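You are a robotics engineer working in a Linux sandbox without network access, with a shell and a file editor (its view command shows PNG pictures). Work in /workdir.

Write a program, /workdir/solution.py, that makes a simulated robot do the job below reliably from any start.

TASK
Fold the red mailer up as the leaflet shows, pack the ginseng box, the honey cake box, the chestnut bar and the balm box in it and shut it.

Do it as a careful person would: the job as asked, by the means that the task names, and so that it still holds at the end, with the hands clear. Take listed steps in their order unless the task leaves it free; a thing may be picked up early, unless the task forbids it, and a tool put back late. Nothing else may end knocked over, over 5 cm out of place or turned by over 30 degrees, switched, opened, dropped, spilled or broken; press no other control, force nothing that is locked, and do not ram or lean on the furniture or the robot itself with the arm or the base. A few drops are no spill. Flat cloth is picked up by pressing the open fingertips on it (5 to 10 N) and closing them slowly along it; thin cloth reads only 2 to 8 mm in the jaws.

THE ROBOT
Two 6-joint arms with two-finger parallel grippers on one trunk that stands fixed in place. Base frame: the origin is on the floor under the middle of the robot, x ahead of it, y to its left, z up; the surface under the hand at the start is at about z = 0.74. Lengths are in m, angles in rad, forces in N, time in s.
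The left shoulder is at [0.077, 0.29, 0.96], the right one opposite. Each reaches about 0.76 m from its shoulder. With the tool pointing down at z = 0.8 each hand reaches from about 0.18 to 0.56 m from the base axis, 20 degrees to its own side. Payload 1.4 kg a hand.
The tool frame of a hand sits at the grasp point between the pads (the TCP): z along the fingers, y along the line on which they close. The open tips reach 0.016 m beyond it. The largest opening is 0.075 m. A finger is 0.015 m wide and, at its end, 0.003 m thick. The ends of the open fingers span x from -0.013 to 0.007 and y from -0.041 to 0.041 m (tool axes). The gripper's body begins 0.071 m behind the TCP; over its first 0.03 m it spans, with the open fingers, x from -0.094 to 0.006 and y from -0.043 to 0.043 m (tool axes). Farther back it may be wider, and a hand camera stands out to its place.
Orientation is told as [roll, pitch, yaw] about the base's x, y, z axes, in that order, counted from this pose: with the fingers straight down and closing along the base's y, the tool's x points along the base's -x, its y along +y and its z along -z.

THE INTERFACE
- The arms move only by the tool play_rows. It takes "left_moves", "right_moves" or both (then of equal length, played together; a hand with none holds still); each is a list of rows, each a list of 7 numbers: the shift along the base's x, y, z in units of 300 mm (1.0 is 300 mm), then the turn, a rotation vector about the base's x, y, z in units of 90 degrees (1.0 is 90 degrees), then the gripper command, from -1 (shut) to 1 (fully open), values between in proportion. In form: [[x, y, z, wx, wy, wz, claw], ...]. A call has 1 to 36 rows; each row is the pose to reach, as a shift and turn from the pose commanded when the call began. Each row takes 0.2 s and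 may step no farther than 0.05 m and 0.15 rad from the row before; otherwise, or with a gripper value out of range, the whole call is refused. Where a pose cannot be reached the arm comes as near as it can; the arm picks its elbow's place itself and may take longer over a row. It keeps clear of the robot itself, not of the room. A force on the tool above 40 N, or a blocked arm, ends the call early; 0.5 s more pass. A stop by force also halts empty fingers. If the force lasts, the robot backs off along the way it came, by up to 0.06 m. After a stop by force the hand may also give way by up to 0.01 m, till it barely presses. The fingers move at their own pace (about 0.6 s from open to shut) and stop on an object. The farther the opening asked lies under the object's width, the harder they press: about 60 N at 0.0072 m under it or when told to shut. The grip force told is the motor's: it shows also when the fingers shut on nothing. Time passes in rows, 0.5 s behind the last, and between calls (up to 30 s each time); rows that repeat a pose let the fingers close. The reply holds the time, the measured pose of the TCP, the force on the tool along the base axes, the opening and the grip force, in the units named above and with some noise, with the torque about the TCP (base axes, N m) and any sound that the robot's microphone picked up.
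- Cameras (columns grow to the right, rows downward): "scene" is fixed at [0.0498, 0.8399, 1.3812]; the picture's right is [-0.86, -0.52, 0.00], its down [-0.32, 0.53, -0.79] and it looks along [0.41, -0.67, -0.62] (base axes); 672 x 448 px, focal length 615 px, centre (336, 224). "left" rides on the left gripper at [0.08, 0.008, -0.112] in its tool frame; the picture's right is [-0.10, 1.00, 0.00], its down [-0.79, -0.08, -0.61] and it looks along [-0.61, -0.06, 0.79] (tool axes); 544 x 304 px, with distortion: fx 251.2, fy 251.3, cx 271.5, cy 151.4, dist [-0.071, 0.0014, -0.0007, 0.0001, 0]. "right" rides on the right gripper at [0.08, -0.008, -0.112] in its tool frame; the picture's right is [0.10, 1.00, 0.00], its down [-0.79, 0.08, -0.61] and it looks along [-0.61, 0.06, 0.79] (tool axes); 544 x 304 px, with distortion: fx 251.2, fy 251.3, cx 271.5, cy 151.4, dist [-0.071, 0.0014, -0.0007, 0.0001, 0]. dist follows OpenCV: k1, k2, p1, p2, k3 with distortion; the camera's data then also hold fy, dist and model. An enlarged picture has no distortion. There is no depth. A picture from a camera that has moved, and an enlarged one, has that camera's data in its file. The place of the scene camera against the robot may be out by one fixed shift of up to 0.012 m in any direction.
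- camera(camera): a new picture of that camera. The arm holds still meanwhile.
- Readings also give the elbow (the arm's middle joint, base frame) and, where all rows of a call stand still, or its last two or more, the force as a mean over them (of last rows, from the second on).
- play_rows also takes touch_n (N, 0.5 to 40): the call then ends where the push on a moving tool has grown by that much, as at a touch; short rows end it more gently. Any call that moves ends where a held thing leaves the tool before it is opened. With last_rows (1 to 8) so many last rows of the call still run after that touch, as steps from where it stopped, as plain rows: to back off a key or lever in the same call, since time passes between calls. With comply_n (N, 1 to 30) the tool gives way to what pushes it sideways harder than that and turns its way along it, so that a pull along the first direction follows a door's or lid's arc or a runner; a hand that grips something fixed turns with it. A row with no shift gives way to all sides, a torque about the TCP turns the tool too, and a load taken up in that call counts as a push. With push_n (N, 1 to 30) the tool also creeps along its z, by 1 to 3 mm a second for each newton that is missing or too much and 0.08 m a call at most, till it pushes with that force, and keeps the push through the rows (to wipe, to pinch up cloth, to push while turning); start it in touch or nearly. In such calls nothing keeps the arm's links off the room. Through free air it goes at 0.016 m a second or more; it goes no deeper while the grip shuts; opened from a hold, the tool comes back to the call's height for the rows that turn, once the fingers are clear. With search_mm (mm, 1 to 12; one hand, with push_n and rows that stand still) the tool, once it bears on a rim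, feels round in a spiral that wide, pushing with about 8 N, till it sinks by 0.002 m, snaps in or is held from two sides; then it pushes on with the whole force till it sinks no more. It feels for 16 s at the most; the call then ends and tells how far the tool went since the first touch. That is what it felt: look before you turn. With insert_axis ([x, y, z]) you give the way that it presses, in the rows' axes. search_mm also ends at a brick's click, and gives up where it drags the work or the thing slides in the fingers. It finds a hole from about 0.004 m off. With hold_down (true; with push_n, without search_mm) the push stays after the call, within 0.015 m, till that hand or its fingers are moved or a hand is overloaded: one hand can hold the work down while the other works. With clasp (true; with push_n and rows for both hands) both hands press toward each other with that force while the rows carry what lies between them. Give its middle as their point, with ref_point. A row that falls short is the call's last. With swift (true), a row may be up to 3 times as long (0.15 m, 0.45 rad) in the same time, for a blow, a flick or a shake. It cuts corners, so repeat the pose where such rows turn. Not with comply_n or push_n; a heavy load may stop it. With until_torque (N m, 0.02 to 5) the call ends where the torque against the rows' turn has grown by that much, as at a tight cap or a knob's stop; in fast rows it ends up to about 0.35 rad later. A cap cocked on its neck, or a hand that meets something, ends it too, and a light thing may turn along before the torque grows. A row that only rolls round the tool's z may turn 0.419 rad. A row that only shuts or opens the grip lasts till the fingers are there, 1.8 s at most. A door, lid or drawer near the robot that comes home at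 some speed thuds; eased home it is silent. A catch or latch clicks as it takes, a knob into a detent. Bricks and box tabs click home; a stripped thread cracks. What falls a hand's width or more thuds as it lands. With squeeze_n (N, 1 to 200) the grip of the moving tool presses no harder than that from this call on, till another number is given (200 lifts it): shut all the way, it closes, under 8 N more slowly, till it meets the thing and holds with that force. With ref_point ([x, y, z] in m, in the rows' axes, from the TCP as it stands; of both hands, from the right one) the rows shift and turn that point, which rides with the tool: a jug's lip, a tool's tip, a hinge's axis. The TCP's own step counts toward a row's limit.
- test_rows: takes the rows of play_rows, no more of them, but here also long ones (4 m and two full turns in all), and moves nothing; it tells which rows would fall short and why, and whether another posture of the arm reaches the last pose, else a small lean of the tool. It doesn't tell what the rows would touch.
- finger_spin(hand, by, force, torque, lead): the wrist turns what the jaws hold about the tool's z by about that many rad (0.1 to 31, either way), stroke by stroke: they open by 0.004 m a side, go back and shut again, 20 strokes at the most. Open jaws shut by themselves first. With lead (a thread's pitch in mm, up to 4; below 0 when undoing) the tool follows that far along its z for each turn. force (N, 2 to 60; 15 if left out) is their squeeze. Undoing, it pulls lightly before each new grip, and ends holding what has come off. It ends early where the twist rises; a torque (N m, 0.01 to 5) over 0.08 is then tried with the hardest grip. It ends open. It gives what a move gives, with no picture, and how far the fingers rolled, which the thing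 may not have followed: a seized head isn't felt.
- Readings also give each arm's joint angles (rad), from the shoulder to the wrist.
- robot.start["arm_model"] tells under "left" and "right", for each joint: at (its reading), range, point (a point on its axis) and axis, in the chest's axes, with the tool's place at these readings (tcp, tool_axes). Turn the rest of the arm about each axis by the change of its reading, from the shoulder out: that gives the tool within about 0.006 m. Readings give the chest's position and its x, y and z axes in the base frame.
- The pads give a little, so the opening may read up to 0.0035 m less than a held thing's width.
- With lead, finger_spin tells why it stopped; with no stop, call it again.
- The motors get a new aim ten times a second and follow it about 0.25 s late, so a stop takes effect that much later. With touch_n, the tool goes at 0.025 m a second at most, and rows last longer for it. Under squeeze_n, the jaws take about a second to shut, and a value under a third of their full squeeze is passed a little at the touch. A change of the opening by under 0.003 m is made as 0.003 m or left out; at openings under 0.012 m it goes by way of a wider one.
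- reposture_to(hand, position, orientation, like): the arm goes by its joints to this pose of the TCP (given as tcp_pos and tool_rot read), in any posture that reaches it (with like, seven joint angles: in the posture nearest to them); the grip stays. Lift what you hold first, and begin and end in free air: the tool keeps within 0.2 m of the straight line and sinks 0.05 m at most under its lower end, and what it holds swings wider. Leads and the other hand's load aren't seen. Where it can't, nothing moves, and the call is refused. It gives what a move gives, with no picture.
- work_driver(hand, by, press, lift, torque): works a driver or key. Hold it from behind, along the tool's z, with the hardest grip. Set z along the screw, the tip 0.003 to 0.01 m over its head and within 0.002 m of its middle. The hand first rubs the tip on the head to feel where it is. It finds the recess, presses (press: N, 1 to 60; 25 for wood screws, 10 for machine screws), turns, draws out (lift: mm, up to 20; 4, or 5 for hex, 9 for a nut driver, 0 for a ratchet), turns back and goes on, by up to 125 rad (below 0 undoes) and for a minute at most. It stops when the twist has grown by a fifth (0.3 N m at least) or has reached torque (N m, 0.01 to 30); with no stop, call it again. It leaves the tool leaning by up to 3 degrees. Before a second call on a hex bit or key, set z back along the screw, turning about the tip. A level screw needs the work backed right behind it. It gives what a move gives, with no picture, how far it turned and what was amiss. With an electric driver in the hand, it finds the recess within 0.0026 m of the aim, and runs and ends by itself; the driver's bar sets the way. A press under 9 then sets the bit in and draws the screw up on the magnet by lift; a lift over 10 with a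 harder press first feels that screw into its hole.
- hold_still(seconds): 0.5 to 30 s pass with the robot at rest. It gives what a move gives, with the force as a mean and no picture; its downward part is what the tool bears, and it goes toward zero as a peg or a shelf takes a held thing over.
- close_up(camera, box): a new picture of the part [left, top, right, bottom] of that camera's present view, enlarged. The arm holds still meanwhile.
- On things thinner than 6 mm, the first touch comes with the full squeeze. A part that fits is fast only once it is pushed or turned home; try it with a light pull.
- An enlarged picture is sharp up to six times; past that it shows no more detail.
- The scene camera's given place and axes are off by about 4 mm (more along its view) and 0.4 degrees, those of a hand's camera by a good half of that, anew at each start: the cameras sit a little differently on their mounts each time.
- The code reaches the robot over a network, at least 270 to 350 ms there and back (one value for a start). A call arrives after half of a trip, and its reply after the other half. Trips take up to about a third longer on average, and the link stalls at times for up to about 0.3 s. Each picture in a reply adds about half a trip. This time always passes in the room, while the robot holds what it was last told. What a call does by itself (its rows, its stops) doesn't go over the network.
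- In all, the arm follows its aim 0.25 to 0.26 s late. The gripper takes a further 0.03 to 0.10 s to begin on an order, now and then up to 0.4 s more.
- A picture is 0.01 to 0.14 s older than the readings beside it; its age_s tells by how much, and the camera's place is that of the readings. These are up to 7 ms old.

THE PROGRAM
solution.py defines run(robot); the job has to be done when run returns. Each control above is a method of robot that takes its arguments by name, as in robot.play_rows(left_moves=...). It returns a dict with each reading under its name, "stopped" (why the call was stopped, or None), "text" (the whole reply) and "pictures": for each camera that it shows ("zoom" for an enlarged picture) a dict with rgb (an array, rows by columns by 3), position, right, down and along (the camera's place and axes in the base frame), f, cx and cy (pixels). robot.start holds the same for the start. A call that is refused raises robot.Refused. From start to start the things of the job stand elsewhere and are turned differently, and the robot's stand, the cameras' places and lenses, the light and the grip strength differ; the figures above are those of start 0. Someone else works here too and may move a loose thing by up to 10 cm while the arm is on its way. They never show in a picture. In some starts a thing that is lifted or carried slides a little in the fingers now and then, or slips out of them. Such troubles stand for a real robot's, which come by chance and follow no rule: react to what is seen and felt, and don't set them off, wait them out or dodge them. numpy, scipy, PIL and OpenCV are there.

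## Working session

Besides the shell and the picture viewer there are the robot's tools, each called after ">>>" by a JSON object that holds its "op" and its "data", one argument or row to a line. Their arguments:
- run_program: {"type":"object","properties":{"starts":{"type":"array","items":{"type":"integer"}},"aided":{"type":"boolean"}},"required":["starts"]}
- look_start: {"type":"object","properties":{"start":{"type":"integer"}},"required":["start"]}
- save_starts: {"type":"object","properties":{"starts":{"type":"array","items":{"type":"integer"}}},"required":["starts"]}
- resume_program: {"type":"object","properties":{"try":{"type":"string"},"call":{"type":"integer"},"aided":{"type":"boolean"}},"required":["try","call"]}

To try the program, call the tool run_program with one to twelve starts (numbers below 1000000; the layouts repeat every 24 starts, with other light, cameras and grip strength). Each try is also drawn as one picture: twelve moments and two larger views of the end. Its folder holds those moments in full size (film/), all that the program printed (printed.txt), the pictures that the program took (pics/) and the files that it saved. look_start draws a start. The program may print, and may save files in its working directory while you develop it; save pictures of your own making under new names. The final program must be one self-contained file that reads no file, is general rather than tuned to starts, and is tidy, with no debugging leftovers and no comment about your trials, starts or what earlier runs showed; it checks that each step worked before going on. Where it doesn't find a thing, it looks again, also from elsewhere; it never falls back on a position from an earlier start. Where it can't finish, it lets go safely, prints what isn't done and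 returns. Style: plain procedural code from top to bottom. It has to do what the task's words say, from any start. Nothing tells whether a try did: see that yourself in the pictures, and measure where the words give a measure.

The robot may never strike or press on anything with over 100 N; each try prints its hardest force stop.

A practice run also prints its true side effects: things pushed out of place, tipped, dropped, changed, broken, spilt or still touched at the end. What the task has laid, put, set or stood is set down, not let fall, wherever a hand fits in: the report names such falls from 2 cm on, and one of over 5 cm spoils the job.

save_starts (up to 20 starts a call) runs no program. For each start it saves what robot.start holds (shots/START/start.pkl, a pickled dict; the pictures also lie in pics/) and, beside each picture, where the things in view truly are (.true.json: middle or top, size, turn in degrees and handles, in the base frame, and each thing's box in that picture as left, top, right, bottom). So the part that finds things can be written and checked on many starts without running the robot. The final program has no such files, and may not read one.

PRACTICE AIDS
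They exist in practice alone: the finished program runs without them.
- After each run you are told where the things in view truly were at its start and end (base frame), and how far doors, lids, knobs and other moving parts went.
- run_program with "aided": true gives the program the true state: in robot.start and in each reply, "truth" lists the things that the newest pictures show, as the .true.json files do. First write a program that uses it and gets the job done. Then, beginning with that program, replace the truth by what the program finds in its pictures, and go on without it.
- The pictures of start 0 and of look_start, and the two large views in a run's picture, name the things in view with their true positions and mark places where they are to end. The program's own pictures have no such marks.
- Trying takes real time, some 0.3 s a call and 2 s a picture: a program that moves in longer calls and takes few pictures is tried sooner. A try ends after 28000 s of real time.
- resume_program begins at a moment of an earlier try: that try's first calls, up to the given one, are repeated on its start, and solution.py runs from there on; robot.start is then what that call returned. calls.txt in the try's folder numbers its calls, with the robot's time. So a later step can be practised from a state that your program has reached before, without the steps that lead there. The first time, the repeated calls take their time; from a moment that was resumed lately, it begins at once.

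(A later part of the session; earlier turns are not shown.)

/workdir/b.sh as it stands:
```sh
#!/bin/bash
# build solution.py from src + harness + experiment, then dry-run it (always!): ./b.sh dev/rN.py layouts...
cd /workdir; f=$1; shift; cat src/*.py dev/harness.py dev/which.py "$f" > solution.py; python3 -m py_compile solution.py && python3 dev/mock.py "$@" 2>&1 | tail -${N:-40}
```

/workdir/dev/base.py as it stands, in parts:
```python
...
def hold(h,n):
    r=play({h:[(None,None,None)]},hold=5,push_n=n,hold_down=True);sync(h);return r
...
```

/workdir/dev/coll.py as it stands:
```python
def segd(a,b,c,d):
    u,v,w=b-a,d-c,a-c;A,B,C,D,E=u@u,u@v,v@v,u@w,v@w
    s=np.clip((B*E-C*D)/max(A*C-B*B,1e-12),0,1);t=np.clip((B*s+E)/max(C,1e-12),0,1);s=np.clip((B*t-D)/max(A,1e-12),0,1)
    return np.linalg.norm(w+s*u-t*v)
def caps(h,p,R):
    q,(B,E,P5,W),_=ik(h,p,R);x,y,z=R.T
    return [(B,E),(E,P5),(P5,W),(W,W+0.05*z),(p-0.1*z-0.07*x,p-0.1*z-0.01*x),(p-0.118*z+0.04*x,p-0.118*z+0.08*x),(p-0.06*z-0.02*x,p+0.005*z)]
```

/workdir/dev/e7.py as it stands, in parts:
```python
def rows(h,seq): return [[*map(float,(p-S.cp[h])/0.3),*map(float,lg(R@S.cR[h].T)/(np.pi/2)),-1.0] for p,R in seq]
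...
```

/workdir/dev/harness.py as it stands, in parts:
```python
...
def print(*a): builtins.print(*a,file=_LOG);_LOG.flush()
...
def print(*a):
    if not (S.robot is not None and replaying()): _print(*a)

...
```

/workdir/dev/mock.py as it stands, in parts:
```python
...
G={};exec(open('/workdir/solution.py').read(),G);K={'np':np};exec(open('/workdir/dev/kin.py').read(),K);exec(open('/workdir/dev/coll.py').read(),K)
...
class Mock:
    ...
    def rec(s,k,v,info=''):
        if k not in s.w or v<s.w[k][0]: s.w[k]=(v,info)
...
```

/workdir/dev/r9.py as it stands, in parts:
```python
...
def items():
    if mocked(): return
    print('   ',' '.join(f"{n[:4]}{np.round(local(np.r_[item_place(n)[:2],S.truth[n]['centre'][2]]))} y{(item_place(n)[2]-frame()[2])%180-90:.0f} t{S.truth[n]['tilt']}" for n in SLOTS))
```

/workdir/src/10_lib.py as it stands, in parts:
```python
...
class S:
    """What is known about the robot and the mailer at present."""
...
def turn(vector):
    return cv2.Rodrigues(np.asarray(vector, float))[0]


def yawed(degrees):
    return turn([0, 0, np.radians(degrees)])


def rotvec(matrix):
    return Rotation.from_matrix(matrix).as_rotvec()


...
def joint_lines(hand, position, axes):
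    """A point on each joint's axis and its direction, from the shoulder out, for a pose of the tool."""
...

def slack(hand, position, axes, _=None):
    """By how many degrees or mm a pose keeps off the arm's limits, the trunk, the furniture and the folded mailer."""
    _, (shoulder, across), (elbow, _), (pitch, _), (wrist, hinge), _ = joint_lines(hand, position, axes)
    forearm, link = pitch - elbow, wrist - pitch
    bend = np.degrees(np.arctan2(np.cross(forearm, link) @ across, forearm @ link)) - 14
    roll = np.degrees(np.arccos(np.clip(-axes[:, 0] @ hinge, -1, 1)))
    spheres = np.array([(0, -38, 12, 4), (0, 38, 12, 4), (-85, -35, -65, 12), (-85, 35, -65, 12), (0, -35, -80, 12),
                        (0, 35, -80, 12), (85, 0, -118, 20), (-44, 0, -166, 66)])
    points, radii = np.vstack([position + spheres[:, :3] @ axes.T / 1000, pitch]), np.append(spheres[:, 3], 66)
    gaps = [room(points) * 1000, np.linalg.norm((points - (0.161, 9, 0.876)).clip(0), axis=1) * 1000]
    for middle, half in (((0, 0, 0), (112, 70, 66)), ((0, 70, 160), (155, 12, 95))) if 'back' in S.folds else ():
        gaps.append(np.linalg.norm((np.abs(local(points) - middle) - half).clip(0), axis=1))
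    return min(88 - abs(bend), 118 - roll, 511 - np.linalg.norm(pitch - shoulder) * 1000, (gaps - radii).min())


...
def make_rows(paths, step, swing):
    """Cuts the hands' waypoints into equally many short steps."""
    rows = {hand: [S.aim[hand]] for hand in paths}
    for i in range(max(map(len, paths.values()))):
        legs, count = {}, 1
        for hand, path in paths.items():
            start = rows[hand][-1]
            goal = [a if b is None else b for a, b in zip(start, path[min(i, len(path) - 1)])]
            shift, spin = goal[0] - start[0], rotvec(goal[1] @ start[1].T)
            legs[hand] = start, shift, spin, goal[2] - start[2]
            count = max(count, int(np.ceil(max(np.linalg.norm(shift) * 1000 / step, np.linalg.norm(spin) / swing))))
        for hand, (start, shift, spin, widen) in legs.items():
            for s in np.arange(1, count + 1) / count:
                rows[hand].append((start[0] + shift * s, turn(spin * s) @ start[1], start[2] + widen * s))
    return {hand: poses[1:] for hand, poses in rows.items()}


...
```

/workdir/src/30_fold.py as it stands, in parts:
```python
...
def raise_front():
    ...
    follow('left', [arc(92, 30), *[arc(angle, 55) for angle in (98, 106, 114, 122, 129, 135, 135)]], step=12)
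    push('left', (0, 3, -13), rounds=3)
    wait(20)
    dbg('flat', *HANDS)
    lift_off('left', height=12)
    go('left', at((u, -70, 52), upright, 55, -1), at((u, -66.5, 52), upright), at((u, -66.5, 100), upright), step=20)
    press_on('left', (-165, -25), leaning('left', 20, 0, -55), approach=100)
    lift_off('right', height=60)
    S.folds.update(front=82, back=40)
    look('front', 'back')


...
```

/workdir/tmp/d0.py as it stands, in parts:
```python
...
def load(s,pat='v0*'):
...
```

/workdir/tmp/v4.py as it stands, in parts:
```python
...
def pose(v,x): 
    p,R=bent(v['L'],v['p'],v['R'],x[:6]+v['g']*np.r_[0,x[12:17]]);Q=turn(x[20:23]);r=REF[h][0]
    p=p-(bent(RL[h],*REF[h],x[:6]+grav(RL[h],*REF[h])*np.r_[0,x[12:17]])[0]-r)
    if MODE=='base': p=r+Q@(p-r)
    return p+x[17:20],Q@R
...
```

```bash
cd /workdir && cat dev/mock.py dev/which.py; cat dev/kin.py | head -80; cat tmp/l.sh tmp/L.sh
```

```text
"""dry run: python3 dev/mock.py x y yaw  -> reach margins / arm gaps of solution.py per dbg tag"""
import sys,os,numpy as np
os.chdir('/workdir/tmp')
G={};exec(open('/workdir/solution.py').read(),G);K={'np':np};exec(open('/workdir/dev/kin.py').read(),K);exec(open('/workdir/dev/coll.py').read(),K)
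from scipy.spatial.transform import Rotation as Rot
DOWN=np.diag([-1.,1,-1])
class Mock:
    mock=1;hold={}
    class Refused(Exception): pass
    def __init__(s,x,y,yaw):
        s.p={'left':np.array([.31,.2,.97]),'right':np.array([.34,-.2,.95])};s.R={h:DOWN for h in s.p};s.o={h:.075 for h in s.p};s.t=0;s.m=(x,y,yaw);s.w={};s.start=s.rep()
    def rep(s,stop=None):
        r={'t':round(s.t),'stopped':stop,'text':'','truth':[dict(name='red mailer',centre=[*s.m[:2],.741],yaw=s.m[2],tilt=0)]}
        for h in s.p: r.update({h+'_tcp_pos':s.p[h],h+'_tool_rot':Rot.from_matrix(s.R[h]@DOWN.T).as_euler('xyz'),h+'_ft_force':np.zeros(3),h+'_opening':s.o[h],h+'_torque':np.zeros(3)})
        return r
    def rec(s,k,v,info=''):
        if k not in s.w or v<s.w[k][0]: s.w[k]=(v,info)
    def check(s):
        C={}
        for h in s.p:
            q,_,sp=K['ik'](h,s.p[h],s.R[h]);L=K['LIM'];m=np.minimum(q-L[:,0],L[:,1]-q)
            s.rec(h[0]+'J',np.degrees(m.min()),f'j{m.argmin()+1}');s.rec(h[0]+'reach',sp*1e3);C[h]=K['caps'](h,s.p[h],s.R[h])
            if G['S'].table:
                for i,r in ((2,.066),(3,.044),(4,.045),(5,.018),(6,.01)): s.rec('room',(G['room'](np.array(C[h][i])).min()-r)*1e3,h[0]+str(i))
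            for i,r in ((2,.066),(3,.044),(4,.04),(5,.018)):
                for P in C[h][i]: s.rec('slab',(np.hypot(max(P[0]-.161,0),max(P[2]-.876,0))-r)*1e3,h[0]+str(i))
        r=[.06,.075,.072,.046,.04,.018,.012]
        for i in range(7):
            for j in range(7): s.rec('arms',(K["segd"](*C["left"][i],*C["right"][j])-r[i]-r[j]+(.03 if max(i,j)<2 else -.022 if 5 in(i,j) else 0))*1e3,f'{i}{j}')
    def play_rows(s,touch_n=None,**k):
        b={h:(s.p[h],s.R[h]) for h in s.p};hs=[h for h in s.p if h+'_moves' in k];s.t+=.85
        for i in range(len(k[hs[0]+'_moves'])):
            s.t+=.2
            for h in hs:
                w=np.array(k[h+'_moves'][i]);s.p[h]=b[h][0]+w[:3]*.3;s.R[h]=Rot.from_rotvec(w[3:6]*np.pi/2).as_matrix()@b[h][1];s.o[h]=max((w[6]+1)*.0375,s.hold.get(h,.0025))
            s.check()
            if touch_n and any((s.p[h]+.016*s.R[h][:,2])[2]<.743 for h in hs): return s.rep('changed by as much')
            if touch_n and k.get('none'): pass
        if 'left_moves' in k or 1: G['S'].clicks+=1
        return s.rep()
    def hold_still(s,seconds): s.t+=seconds;return s.rep()
def dbg(tag,*h):
    R=G['S'].robot;lim=dict(lJ=8,rJ=8,lreach=15,rreach=15,slab=15,arms=22,room=12)
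    bad=' '.join(f'{k}={v:.0f}{"("+i+")" if i else ""}' for k,(v,i) in R.w.items() if v<lim[k] or 'all' in sys.argv)
    if bad: print(f'  {tag}: {bad}')
    R.w={}
import pickle,time
L=pickle.load(open('/workdir/dev/layouts.pkl','rb'));S=G['S']
G['dbg']=dbg;G['print']=lambda *a:print(' ',*a) if str(a[0]).startswith(('Stop','plan')) and (a[0]!='plan' or 'plan' in sys.argv) else None
def survey():
    S.table,S.easel,S.items,S.folds=lay['table'],lay['easel'],{n:p.copy() for n,p in lay['items'].items()},{};G['set_frame'](*lay['blank']);G['high_pictures'](G['HIGH_LOOKS']);G['low_pictures'](G['LOW_LOOKS']);dbg('survey')
_take=G['take'];_jaws=G['jaws']
def take(name,*a,**k):
    Mock.hold={G['hand_for'](name):G['SIZES'][name][1]/1e3};return _take(name,*a,**k)
_pf=G['pinch_front'];_pr=G['prise_up_front']
def free(f):
    def g(*a): Mock.hold={};return f(*a)
    return g
G.update(survey=survey,picture=lambda c:None,calibrate=lambda *a:None,match=lambda *a:None,table_map=lambda *a:None,take=take,pinch_front=free(_pf),prise_up_front=free(_pr),
  spot_item=lambda n,s:(1,S.items[n]),fit_item=lambda n,v,p:(1,p),is_inside=lambda n,h:G['travel'](**{h:[G['at']((G['SIDE'][h]*60,-20,140),G['leaning'](h,0,0,90),75)]}) or 1)
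for i in [int(a) for a in sys.argv[1:] if a.isdigit()]:
    lay=L[i];t0=time.time();S.origin=None;S.table=None;S.pressing={};R=Mock(*lay['blank']);print('layout',i);G['run'](R);dbg('end');print('  time',round(R.t),'cpu',round(time.time()-t0),*[np.round(np.multiply(S.places[k],(1e3,1e3,1))) for k in('prising','walls')])
LAY={0: (0.444, -0.078, 23), 1: (0.386, -0.005, -101), 2: (0.298, -0.003, -77), 3: (0.404, 0.015, -120), 4: (0.437, 0.072, -101), 5: (0.389, 0.006, -77), 6: (0.454, -0.11, -108), 7: (0.368, 0.07, -109), 8: (0.316, 0.038, -99), 9: (0.415, -0.005, -101), 10: (0.379, -0.14, -61), 11: (0.357, 0.045, -99), 12: (0.324, -0.07, -90), 13: (0.409, -0.024, -96), 14: (0.371, -0.005, -87), 15: (0.431, -0.093, -108), 16: (0.4, -0.083, -106), 17: (0.433, 0.107, -122), 18: (0.317, -0.143, -85), 19: (0.399, 0.034, -106), 20: (0.408, 0.043, -106), 21: (0.476, -0.199, -114), 22: (0.392, -0.242, -74), 23: (0.379, -0.133, -90)}
def which():
    m=S.truth['red mailer'];return min(LAY,key=lambda s:np.hypot(LAY[s][0]-m['centre'][0],LAY[s][1]-m['centre'][1])+abs(LAY[s][2]-m['yaw'])*0.003)
LIM=np.array([[-2.58,3.01],[-1.535,2.059],[0.035,3.054],[-1.535,1.535],[0.035,3.106],[-2.059,2.059]])
def ik(h,p,R):
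    """joint angles, joint points, spare reach"""
    s=1. if h=='left' else -1.
    W=np.asarray(p)-0.1663*R[:,2]-0.0439*R[:,0]
    B=np.array([0.06,0.3*s,0.96]);d=W-B
    az=np.arctan2(d[1],d[0]);e=np.array([np.cos(az),np.sin(az),0]);n=np.array([-e[1],e[0],0])
    z=R[:,2];a5=np.arctan2(z@e,z[2])
    if a5<-np.pi/2+0.6: a5+=2*np.pi
    d5=np.sin(a5)*e+np.cos(a5)*np.array([0,0,1.])
    side=np.arcsin(np.clip(z@n,-1,1))
    P5=W-0.074*d5;r=(P5-B)@e-0.02;zz=P5[2]-B[2];L=np.hypot(r,zz)
    l1,l2=0.264,0.2522
    b=np.arccos(np.clip((L*L-l1*l1-l2*l2)/(2*l1*l2),-1,1))
    q2=np.arctan2(r,zz)-np.arctan2(l2*np.sin(b),l1+l2*np.cos(b))
    q4=b+0.2404;q5=a5-q2-q4
    a6=np.cross(d5,n);y0=np.cross(a6,z)
    roll=np.arctan2(-R[:,0]@y0,-R[:,0]@a6)
    q=np.array([-s*az,q2,q4,q5,np.pi/2+s*side,s*roll])
    E=B+e*(0.02+l1*np.sin(q2))+np.array([0,0,l1*np.cos(q2)])
    return q,(B+0.02*e,E,P5,W),l1+l2-L
def margin(h,p,R):
    q,_,sp=ik(h,p,R)
    return min((q-LIM[:,0]).min(),(LIM[:,1]-q).min(),sp*10)
#!/bin/bash
# logs of the newest run (or given prefix)
cd /workdir; p=${1:-$(ls runs | tail -1 | cut -c1-3)}
for d in runs/${p}*; do echo "== $d"; cut -c1-260 $d/log.txt | grep -E "${2:-.}"; grep -A8 Traceback $d/printed.txt | tail -8; done
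#!/bin/bash
/workdir/tmp/l.sh "$@" | sed -E 's/ (fw|bw|lbe|lfe|liw|low|lwt|rbe|rfe|riw|row|rwt|llw|rlw)=(8[7-9]|9[0-3])//g'
```

```bash
cd /workdir && python3 - <<'E'
import re
p='src/10_lib.py';s=open(p).read()
s=s.replace('''def slack(hand, position, axes, _=None):
    """By how many degrees or mm a pose keeps off the arm's limits, the trunk, the furniture and the folded mailer."""
    _, (shoulder, across), (elbow, _), (pitch, _), (wrist, hinge), _ = joint_lines(hand, position, axes)
    forearm, link = pitch - elbow, wrist - pitch
    bend = np.degrees(np.arctan2(np.cross(forearm, link) @ across, forearm @ link)) - 14
    roll = np.degrees(np.arccos(np.clip(-axes[:, 0] @ hinge, -1, 1)))
''','''def wrist_roll(hand, position, axes, _=None):
    hinge = joint_lines(hand, position, axes)[4][1]
    return np.degrees(np.arctan2(axes[:, 1] @ hinge, -axes[:, 0] @ hinge))


def slack(hand, position, axes, _=None):
    """By how many degrees or mm a pose keeps off the arm's limits, the trunk, the furniture and the folded mailer."""
    _, (shoulder, across), (elbow, _), (pitch, _), (wrist, _), _ = joint_lines(hand, position, axes)
    forearm, link = pitch - elbow, wrist - pitch
    bend = np.degrees(np.arctan2(np.cross(forearm, link) @ across, forearm @ link)) - 14
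    roll = abs(wrist_roll(hand, position, axes))
''')
s=s.replace('''    """Cuts the hands' waypoints into equally many short steps."""''','''    """Cuts the hands' waypoints into equally many short steps; a wide roll goes through the middle of the wrist's range."""''')
s=s.replace('''            shift, spin = goal[0] - start[0], rotvec(goal[1] @ start[1].T)
            legs[hand] = start, shift, spin, goal[2] - start[2]
            count = max(count, int(np.ceil(max(np.linalg.norm(shift) * 1000 / step, np.linalg.norm(spin) / swing))))
        for hand, (start, shift, spin, widen) in legs.items():
            for s in np.arange(1, count + 1) / count:
                rows[hand].append((start[0] + shift * s, turn(spin * s) @ start[1], start[2] + widen * s))
''','''            roll = wrist_roll(hand, *goal) - wrist_roll(hand, *start)
            roll *= abs(roll) > 100
            shift, spin = goal[0] - start[0], rotvec(goal[1] @ yawed(-roll) @ start[1].T)
            legs[hand] = start, shift, spin, roll, goal[2] - start[2]
            angle = max(np.linalg.norm(spin + np.radians(roll) * pose[1][:, 2]) for pose in (start, goal))
            count = max(count, int(np.ceil(max(np.linalg.norm(shift) * 1000 / step, angle / swing))))
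        for hand, (start, shift, spin, roll, widen) in legs.items():
            for s in np.arange(1, count + 1) / count:
                rows[hand].append((start[0] + shift * s, turn(spin * s) @ start[1] @ yawed(roll * s), start[2] + widen * s))
''')
open(p,'w').write(s)
p='src/30_fold.py';s=open(p).read()
s=s.replace("S.folds.update(front=82, back=40)","S.folds.update(front=82, back=40, lid=0)")
open(p,'w').write(s)
p='dev/mock.py';s=open(p).read()
s=s.replace('''            for h in hs:
                w=np.array''','''            for h in hs:
                p0,R0=s.p[h],s.R[h]
                w=np.array''').replace('''s.hold.get(h,.0025))
''','''s.hold.get(h,.0025))
                assert np.linalg.norm(s.p[h]-p0)<.05 and Rot.from_matrix(s.R[h]@R0.T).magnitude()<.149
''')
open(p,'w').write(s)
E
time N=80 ./b.sh dev/full.py 9 plan
```

```text
layout 9
  survey: lJ=5(j6) rJ=5(j6)
  plan ginseng box [297. 290. 129.] [308. 350. 129.] 14 0
  plan balm box [ 519. -280.  -86.] [ 524. -370.  -86.] 14 0
  plan slide [-220  -40    0] [ 20 -20   0] 25.0 1
  10: slab=9(l2)
  time 867 cpu 14 [ 415.  -25. -102.] [ 378.  -20. -100.]
real	0m15.242s
user	0m15.016s
sys	0m0.293s
```

```bash
cd /workdir && (python3 dev/mock.py 0 1 2 3 4 5 6 7 8 10 11 plan > tmp/m_a.txt 2>&1 & python3 dev/mock.py 12 13 14 15 16 17 18 19 20 21 22 23 plan > tmp/m_b.txt 2>&1; wait); cat tmp/m_a.txt tmp/m_b.txt | grep -v "survey: lJ=5(j6) rJ=5(j6)$" | cut -c1-150
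```

```text
layout 0
  plan chestnut bar [ 307. -317.  188.] [ 344. -370.  188.] 14 0
  plan balm box [ 469. -316.   74.] [ 476. -382.   74.] 14 0
  plan slide [-40 220   0] [-80 -60   0] 25.0 6
  plan slide [-140   80    0] [180 -40   0] 25.0 6
  plan slide [-220    0    0] [40 20  0] 25.0 4
  10: slab=-4(l2)
  120: room=-23(l4)
  held: room=1(l4)
  time 910 cpu 20 [ 400.  -60. -102.] [ 378.  -20. -100.]
layout 1
  plan slide [-220  -40    0] [ 20 -20   0] 25.0 2
  10: slab=14(l2)
  plan balm box [ 644. -298. -138.] [ 644. -298. -168.] 38 0
  time 844 cpu 13 [ 420.  -20. -102.] [ 378.  -20. -100.]
layout 2
  plan balm box [ 556. -227.  168.] [ 560. -346.  168.] 14 0
  plan slide [-140   40    0] [120 100   0] 25.0 4
  10: slab=-4(l2)
  120: room=1(l4)
  time 851 cpu 14 [ 400.  -20. -102.] [ 378.  -20. -100.]
layout 3
  plan balm box [ 566. -268. -164.] [ 596. -334. -164.] 14 0
  plan slide [-200  -40    0] [20 80  0] 25.0 3
  dragged: rreach=5
  10: slab=14(l2)
  time 844 cpu 13 [ 420.  -20. -102.] [ 378.  -20. -100.]
layout 4
  plan chestnut bar [ 524. -254.  177.] [ 440. -334.  177.] 14 0
  plan slide [-220  -40    0] [ 20 -20   0] 25.0 4
  dragged: rreach=13
  10: slab=14(l2)
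  time 849 cpu 13 [ 420.  -20. -102.] [ 378.  -20. -100.]
layout 5
  plan chestnut bar [ 638. -144.  173.] [ 548. -358.  158.] 38 0
  plan slide [-220  -20    0] [40 40  0] 25.0 4
  10: slab=14(l2)
  time 851 cpu 12 [ 420.  -20. -102.] [ 378.  -20. -100.]
layout 6
  plan honey cake box [616. 180. 103.] [596. 194. 118.] 28 12
  plan slide [-180  -40    0] [40 80  0] 25.0 2
  held: rJ=1(j4) rreach=-4
  85: lreach=-8
  pinched: lreach=8
  plan balm box [ 649. -443.  120.] [ 620. -418.  135.] 28 12
  held: lreach=14
  (10, 54, 99): lreach=0
  time 865 cpu 14 [ 459.  -65. -102.] [ 378.  -20. -100.]
layout 7
  plan chestnut bar [ 478. -203. -138.] [ 452. -358. -138.] 14 0
  plan balm box [ 652. -196. -113.] [ 632. -262. -173.] 38 -12
  plan slide [-220  -40    0] [20  0  0] 25.0 4
  10: slab=14(l2)
  time 870 cpu 16 [ 420.  -20. -102.] [ 378.  -20. -100.]
layout 8
  plan chestnut bar [ 420. -255. -152.] [ 404. -334. -167.] 14 0
  plan slide [-200  -40    0] [ 20 100   0] 25.0 4
  10: slab=-4(l2)
  120: room=4(l4)
  time 846 cpu 18 [ 400.  -20. -102.] [ 378.  -20. -100.]
layout 10
  plan ginseng box [344. 227. 100.] [332. 350. 100.] 14 0
  plan slide [-180   20    0] [140 100   0] 25.0 6
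  10: slab=-4(l2)
  120: room=4(l4)
  plan balm box [ 256. -371.  132.] [ 260. -370.  117.] 0 0
  time 870 cpu 21 [ 400.  -45. -102.] [ 378.  -20. -100.]
layout 11
  plan ginseng box [255. 469. -37.] [260. 470. -52.] 14 0
  plan chestnut bar [ 302. -294.  242.] [ 296. -370.  242.] 14 0
  plan balm box [ 413. -261.  191.] [ 416. -334.  191.] 14 0
  plan slide [-200  -40    0] [ 20 100   0] 25.0 3
  dragged: rreach=14
  10: slab=-4(l2)
  120: room=-6(l4)
  time 901 cpu 25 [ 400.  -20. -102.] [ 378.  -20. -100.]
layout 12
  plan ginseng box [244. 278. 104.] [236. 314.  89.] 14 0
  plan slide [-220  -20    0] [20 20  0] 25.0 3
  10: slab=-4(l2)
  120: room=4(l4)
  time 851 cpu 16 [ 400.  -40. -102.] [ 378.  -20. -100.]
layout 13
  plan slide [-120  -60    0] [100 140   0] 25.0 1
  dragged: rreach=10
  10: slab=14(l2)
  time 829 cpu 15 [ 420.  -20. -102.] [ 378.  -20. -100.]
layout 14
  plan ginseng box [350. 323. 115.] [344. 350. 130.] 14 0
  plan balm box [ 591. -282.  -93.] [ 596. -322. -123.] 14 -12
  plan slide [-220  -40    0] [ 20 -20   0] 25.0 2
  10: slab=14(l2)
  time 863 cpu 15 [ 420.  -20. -102.] [ 378.  -20. -100.]
layout 15
  plan ginseng box [488. 276. 214.] [464. 314. 214.] 14 0
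  plan slide [-200  -40    0] [20 80  0] 25.0 3
  10: slab=14(l2)
  time 843 cpu 14 [ 420.  -25. -102.] [ 378.  -20. -100.]
layout 16
  plan honey cake box [329. 297. 110.] [332. 338. 110.] 14 0
  plan ginseng box [523. 196. 108.] [512. 314.  93.] 14 0
  plan slide [-220  -40    0] [ 0 80  0] 25.0 3
  10: slab=9(l2)
  time 865 cpu 13 [ 415.  -25. -102.] [ 378.  -20. -100.]
layout 17
  plan chestnut bar [ 434. -227.  101.] [ 428. -358.  101.] 14 0
  plan balm box [ 629. -208.  161.] [ 632. -262.  161.] 28 0
  plan slide [-140 -100    0] [80 20  0] 25.0 4
  gripped: lreach=7
  time 883 cpu 14 [ 424.  -20. -102.] [ 378.  -20. -100.]
layout 18
  plan chestnut bar [ 555. -375.  126.] [ 536. -406.  126.] 14 0
  plan ginseng box [324. 300. 167.] [344. 326. 167.] 14 0
  plan honey cake box [441. 139. 179.] [440. 398. 179.] 14 0
  plan slide [-160   40    0] [100 -20   0] 25.0 4
  10: slab=-4(l2)
  under: rreach=13
  120: room=1(l4)
  time 880 cpu 15 [ 400.  -85. -102.] [ 378.  -55. -100.]
layout 19
  plan balm box [ 575. -296.   93.] [ 560. -370.   93.] 14 12
  plan slide [-200  -40    0] [20 80  0] 25.0 2
  dragged: rreach=11
  10: slab=9(l2)
  120: room=11(l4)
  time 858 cpu 14 [ 415.  -20. -102.] [ 378.  -20. -100.]
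layout 20
  plan honey cake box [ 468.  516. -122.] [ 452.  518. -107.] 14 0
  plan chestnut bar [ 498. -319.  132.] [ 488. -358.  132.] 14 0
  plan balm box [ 276. -256.  -83.] [ 260. -334.  -83.] 14 0
  plan slide [-180  -40    0] [40 80  0] 25.0 2
  dragged: rreach=13
  10: slab=-4(l2)
  120: room=6(l4)
  time 898 cpu 20 [ 400.  -20. -102.] [ 378.  -20. -100.]
layout 21
  plan ginseng box [427. 235.  92.] [428. 314.  92.] 14 0
  plan honey cake box [430. 117.  77.] [512. 302.  92.] 14 0
  plan slide [-140 -100    0] [80 20  0] 25.0 4
  dragged: lreach=10
  10: slab=14(l2)
  85: lreach=-11
  pinched: lreach=5
  plan balm box [ 609. -532.  135.] [ 596. -514.  135.] 38 0
  time 888 cpu 25 [ 420. -105. -102.] [ 378.  -30. -100.]
layout 22
  plan chestnut bar [ 255. -498. -170.] [ 260. -502. -125.] -14 0
  plan ginseng box [293. 123.  70.] [236. 302.  85.] 14 0
  plan honey cake box [411.  70. 195.] [428. 290. 195.] 14 0
  plan slide [-220  -20    0] [40 20  0] 25.0 4
  10: slab=-4(l2)
  85: lreach=5
  under: rreach=8
  120: room=4(l4)
  time 905 cpu 24 [ 400. -100. -102.] [ 378.  -65. -100.]
layout 23
  plan honey cake box [354. 199. 121.] [440. 302.  91.] 14 0
  plan slide [-220  -40    0] [20  0  0] 25.0 3
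  10: slab=-4(l2)
  120: room=-3(l4)
  plan chestnut bar [ 264. -462.  177.] [ 260. -466.  117.] -14 0
  time 870 cpu 16 [ 400.  -40. -102.] [ 378.  -20. -100.]
```

```bash
cd /workdir && python3 - <<'E'
import pickle,numpy as np
L=pickle.load(open('dev/layouts.pkl','rb'))
for i in range(24):
    l=L[i];print(i,np.round(np.array(l['table'])*1e3),np.round(np.array(l['easel'])*1e3))
E
cat dev/coll.py; cat dev/geo.py | head -60
```

```text
0 [ 176.  740. -494.  650.] [512. 178.]
1 [ 224.  788. -494.  650.] [588. 210.]
2 [ 180.  744. -542.  602.] [540. 170.]
3 [ 228.  792. -550.  594.] [600. 154.]
4 [ 280.  844. -490.  654.] [624. 190.]
5 [ 232.  796. -494.  650.] [600. 214.]
6 [ 324.  888. -650.  494.] [700.  62.]
7 [ 232.  796. -446.  698.] [600. 226.]
8 [ 180.  744. -494.  650.] [544. 218.]
9 [ 228.  792. -602.  542.] [588. 106.]
10 [ 180.  744. -590.  554.] [544. 118.]
11 [ 176.  740. -494.  650.] [532. 202.]
12 [ 180.  744. -538.  606.] [544. 126.]
13 [ 232.  796. -542.  602.] [584. 174.]
14 [ 228.  792. -542.  602.] [604. 118.]
15 [ 228.  792. -594.  550.] [580. 130.]
16 [ 224.  788. -594.  550.] [592. 106.]
17 [ 284.  848. -442.  702.] [636. 238.]
18 [ 176.  740. -642.  502.] [540.  78.]
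19 [ 216.  780. -542.  602.] [552. 166.]
20 [ 176.  740. -438.  706.] [544. 258.]
21 [ 224.  788. -646.  498.] [604.  30.]
22 [ 180.  744. -642.  502.] [544.  66.]
23 [ 176.  740. -590.  554.] [536. 122.]
def segd(a,b,c,d):
    u,v,w=b-a,d-c,a-c;A,B,C,D,E=u@u,u@v,v@v,u@w,v@w
    s=np.clip((B*E-C*D)/max(A*C-B*B,1e-12),0,1);t=np.clip((B*s+E)/max(C,1e-12),0,1);s=np.clip((B*t-D)/max(A,1e-12),0,1)
    return np.linalg.norm(w+s*u-t*v)
def caps(h,p,R):
    q,(B,E,P5,W),_=ik(h,p,R);x,y,z=R.T
    return [(B,E),(E,P5),(P5,W),(W,W+0.05*z),(p-0.1*z-0.07*x,p-0.1*z-0.01*x),(p-0.118*z+0.04*x,p-0.118*z+0.08*x),(p-0.06*z-0.02*x,p+0.005*z)]
"""offline clearance checks: exec after src/*.py"""
import glob
for f in sorted(glob.glob('/workdir/src/1*.py')): exec(open(f).read())
exec(open('/workdir/dev/kin.py').read());exec(open('/workdir/dev/coll.py').read())
np.set_printoptions(precision=0,suppress=True,linewidth=200)
def _box(x,y,z,n=5):
    g=np.stack(np.meshgrid(np.linspace(*x,n),np.linspace(*y,n),np.linspace(*z,n)),-1).reshape(-1,3)
    return g
def hand_points(gap):
    "tool frame, mm, origin at the tips"
    P={}
    for k,sg in (('f+',1),('f-',-1)):
        q=[]
        for d in (0,8,16,24,32,40,48,56,64,72,80,87):
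            lo=np.interp(d,(0,46,68,87),(-5.5,-48,-94,-94));th=np.interp(d,(0,27,70,87),(3,6,20,20))
            for x in np.linspace(lo,6,6): q+=[(x,sg*gap/2,-d),(x,sg*min(gap/2+th,max(43,gap/2+3+d*.05)),-d)]
        q=np.array(q);P[k]=q[q[:,2]>-20];P['s'+k[1]]=q[q[:,2]<-20]
    P['body']=_box((-94,6),(-43,43),(-117,-87),8)
    a=np.linspace(0,6.28,16);P['wrist']=np.array([(-44+38*np.cos(t),38*np.sin(t),-z) for t in a for z in np.arange(120,225,12)])
    P['cam']=np.vstack([_box((73,97),(-20,20),(-146,-122),3),_box((0,75),(-12,12),(-140,-120),6)])
    return P
def poly_dist(Q,poly):
    poly=np.array(poly,float);a=poly;b=np.roll(poly,-1,0);e=b-a;d=Q[:,None,:2]-a[None]
    t=np.clip((d*e).sum(2)/(e*e).sum(1),0,1);edge=np.linalg.norm(d-t[...,None]*e,axis=2).min(1)
    cr=e[:,0]*d[...,1]-e[:,1]*d[...,0];inside=(cr>=0).all(1)|(cr<=0).all(1)
    return np.hypot(np.where(inside,0,edge),Q[:,2]-1.5)-1.5
def clear(wp,folds,skip=()):
    "min distance per (hand part, panel); wp = at(...) waypoint"
    p,R,gap=wp;out={};o=local(p+TIP*R[:,2]);Rl=S.axes.T@R;poses=panel_poses(folds)
    for part,Q in hand_points(gap or 0).items():
        Q=o+Q@Rl.T;out[part,'table']=Q[:,2].min()
        for n,(A,t) in poses.items(): out[part,n]=poly_dist((Q-t)@A,PANELS[n][3]).min()
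    return {k:v for k,v in out.items() if not any(k[1]==s or (k[0][0],k[1])==s or k==s for s in skip)}
def worst(c,n=2): return ' '.join(f"{k[0]}/{k[1]}={v:.0f}" for k,v in sorted(c.items(),key=lambda x:x[1])[:n])
def kin(h,wp):
    "joint margin deg, spare reach mm, slab mm"
    q,_,sp=ik(h,wp[0],wp[1]);m=np.minimum(q-LIM[:,0],LIM[:,1]-q);C=caps(h,wp[0],wp[1])
    slab=min((np.hypot(max(P[0]-.161,0),max(P[2]-.876,0))-r)*1e3 for i,r in ((2,.066),(3,.044),(4,.04),(5,.018)) for P in C[i])
    return np.degrees(m.min()),m.argmin()+1,sp*1e3,slab
def arms(l,r):
    A,B=caps('left',*l[:2]),caps('right',*r[:2]);rr=[.06,.075,.072,.046,.04,.018,.012]
    return min((segd(*A[i],*B[j])-rr[i]-rr[j]+(.03 if max(i,j)<2 else 0))*1e3 for i in range(7) for j in range(7))
def ks(h,wp): m,j,sp,sl=kin(h,wp);return f"J{j}:{m:.0f} reach{sp:.0f} slab{sl:.0f}"
def ori(lu,lv,roll):
    "lean (deg) of the hand toward +u, +v; roll: direction of straight edge, 0 = toward robot (-v), 90 = +u"
    return tool((-tan(lu),-tan(lv),-1),(sin(roll),-cos(roll),0))
def score(h,wp,F,skip,other=None,cap=25):
    m,j,sp,sl=kin(h,wp);c=min(min(v*(3 if k[0][0]=='s' and ('f',k[1]) in skip and v>0 else 1) for k,v in clear(wp,f,skip).items()) for f in (F if isinstance(F,list) else [F]))
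    a=99 if other is None else arms(wp,other) if h=='left' else arms(other,wp)
    return min(c,cap,m*1.5,sp,sl,a),c,m,sp,sl,a
def search(h,cases,lus,lvs,rolls,gap=0,n=4,finger=0):
    "cases: (point,folds,skip,other)"
    out=[]
    for lu in lus:
        for lv in lvs:
            for r in rolls:
                R=ori(lu,lv,r)
                if min(kin(h,at(c[0],R,gap,finger))[0] for c in cases)<5: continue
                s=np.array([score(h,at(p,R,gap,finger),F,sk,o) for p,F,sk,o in cases]).min(0);out.append((s[0]-.002*(abs(lu)+abs(lv)),lu,lv,r,s))
    for o in sorted(out,key=lambda x:-x[0])[:n]: print('  lu,lv,roll',o[1:4],'clear,J,reach,slab,arms',o[4][1:])
```

View /workdir/start0/pics/000_scene.png

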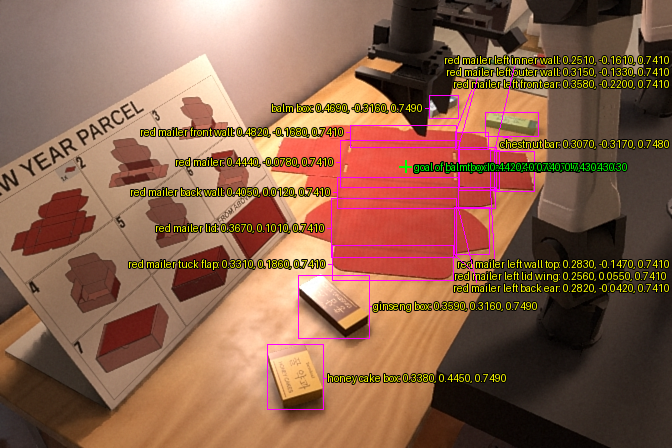

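```bash
cd /workdir && python3 - <<'E'
p='dev/mock.py';s=open(p).read()
s=s.replace('''                for i,r in ((2,.066),(3,.044),(4,.045),(5,.018),(6,.01)): s.rec('room',(G['room'](np.array(C[h][i])).min()-r)*1e3,h[0]+str(i))
''','''                for i,r in ((2,.055),(3,.04)): s.rec('room',(G['room'](np.array(C[h][i])).min()-r)*1e3,h[0]+str(i))
                s.rec('room',G['room'](s.p[h]+HP@s.R[h].T).min()*1e3,h[0]+'hand')
''')
s=s.replace("class Mock:","HP=np.array([(x,y,z) for x in(-94,6) for y in(-43,43) for z in(-55,-101)]+[(x,y,z) for x in(73,97) for y in(-20,20) for z in(-130,-106)]+[(0,-40,16),(0,40,16)])/1e3\nclass Mock:")
s=s.replace("any((s.p[h]+.016*s.R[h][:,2])[2]<.743 for h in hs)","any((s.p[h]+.016*s.R[h][:,2])[2]-abs(s.R[h][2,1])*s.o[h]/2<.743 for h in hs)")
s=s.replace("for i in [int(a) for a in sys.argv[1:] if a.isdigit()]:","for i in [int(a) for a in sys.argv[1:] if a.isdigit() and __name__=='__main__']:")
open(p,'w').write(s)
E
cat > dev/part.py <<'E'
"""margins of single steps at chosen places: part(layout, place, folds, fn)"""
import sys;sys.argv=sys.argv[:1]
src=open('/workdir/dev/mock.py').read();M={'__name__':'m'};exec(src,M);G,S,L,Mock=M['G'],M['S'],M['L'],M['Mock']
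import numpy as np
G['dbg']=lambda *a:None
def part(i,place,fn,folds=None,places=None):
    lay=L[i];S.table,S.easel,S.items,S.pressing=lay['table'],lay['easel'],{},{};R=Mock(*place);G['start'](R);G['set_frame'](*place)
    S.folds=dict(folds or dict(front=82,back=82,lid=0));S.places={k:place for k in('ears','sides','lid','walls','prising')};S.places.update(places or {})
    fn();w=R.w
    print(i,np.round(np.multiply(place,(1e3,1e3,1))),' '.join(f'{k}={v:.0f}{"("+n+")" if n else ""}' for k,(v,n) in w.items()))
E
./b.sh dev/full.py; cat > tmp/p1.py <<'E'
exec(open('/workdir/dev/part.py').read())
for hand in ('left','right'):
    print(hand)
    for pl in [(.376,-.01,-88),(.36,-.01,-88),(.345,-.01,-88),(.376,-.01,-80),(.36,-.01,-84),(.36,-.03,-84),(.36,-.05,-88)]:
        part(0,pl,lambda:G['tuck_ears'](hand))
print('wings')
for pl in [(.387,-.01,-96),(.375,-.01,-96),(.365,-.01,-92)]:
    part(0,pl,G['fold_wings_and_flap']);part(0,pl,G['shut_lid'],dict(back=88,lid=0,flap=45))
E
python3 tmp/p1.py
```

```text
left
0 [376. -10. -88.] lJ=17(j3) lreach=78 room=-34(lhand) slab=29(l2) rJ=17(j4) rreach=123 arms=24(52)
0 [360. -10. -88.] lJ=14(j3) lreach=94 room=-20(lhand) slab=15(l2) rJ=17(j4) rreach=123 arms=25(52)
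0 [345. -10. -88.] lJ=11(j3) lreach=108 room=-8(lhand) slab=3(l2) rJ=17(j4) rreach=123 arms=25(52)
0 [376. -10. -80.] lJ=5(j6) lreach=138 room=-5(lhand) slab=4(l2) rJ=17(j4) rreach=123 arms=23(52)
0 [360. -10. -84.] lJ=11(j6) lreach=123 room=-6(lhand) slab=3(l2) rJ=17(j4) rreach=123 arms=24(52)
0 [360. -30. -84.] lJ=6(j6) lreach=131 room=-6(lhand) slab=3(l2) rJ=17(j4) rreach=123 arms=23(52)
0 [360. -50. -88.] lJ=10(j6) lreach=108 room=-17(lhand) slab=15(l2) rJ=17(j4) rreach=123 arms=24(52)
right
0 [376. -10. -88.] lJ=14(j4) lreach=133 room=135(r2) slab=43(r2) rJ=19(j3) rreach=43 arms=26(25)
0 [360. -10. -88.] lJ=14(j4) lreach=133 room=150(r2) slab=29(r2) rJ=16(j3) rreach=58 arms=26(25)
0 [345. -10. -88.] lJ=14(j4) lreach=133 room=165(r2) slab=16(r2) rJ=12(j3) rreach=72 arms=26(25)
0 [376. -10. -80.] lJ=14(j4) lreach=133 room=79(r2) slab=59(r5) rJ=-6(j4) rreach=-11 arms=27(25)
0 [360. -10. -84.] lJ=14(j4) lreach=133 room=122(r2) slab=36(r5) rJ=16(j4) rreach=31 arms=26(25)
0 [360. -30. -84.] lJ=14(j4) lreach=133 room=118(r2) slab=36(r5) rJ=11(j4) rreach=24 arms=27(25)
0 [360. -50. -88.] lJ=14(j4) lreach=133 room=142(r2) slab=29(r2) rJ=14(j4) rreach=42 arms=26(25)
wings
0 [387. -10. -96.] lJ=14(j4) lreach=36 room=-9(lhand) slab=68(l2) rJ=23(j4) rreach=114 arms=33(45)
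0 [387. -10. -96.] lJ=16(j4) lreach=16 room=155(lhand) slab=90(l2) rJ=20(j4) rreach=78 arms=68(41)
0 [375. -10. -96.] lJ=14(j4) lreach=47 room=1(lhand) slab=61(l2) rJ=23(j4) rreach=124 arms=33(45)
0 [375. -10. -96.] lJ=16(j4) lreach=24 room=165(lhand) slab=80(l2) rJ=20(j4) rreach=90 arms=69(41)
0 [365. -10. -92.] lJ=12(j4) lreach=85 room=25(lhand) slab=49(l2) rJ=22(j4) rreach=105 arms=34(45)
0 [365. -10. -92.] lJ=16(j4) lreach=37 room=164(r2) slab=71(l2) rJ=19(j4) rreach=74 arms=63(41)
```

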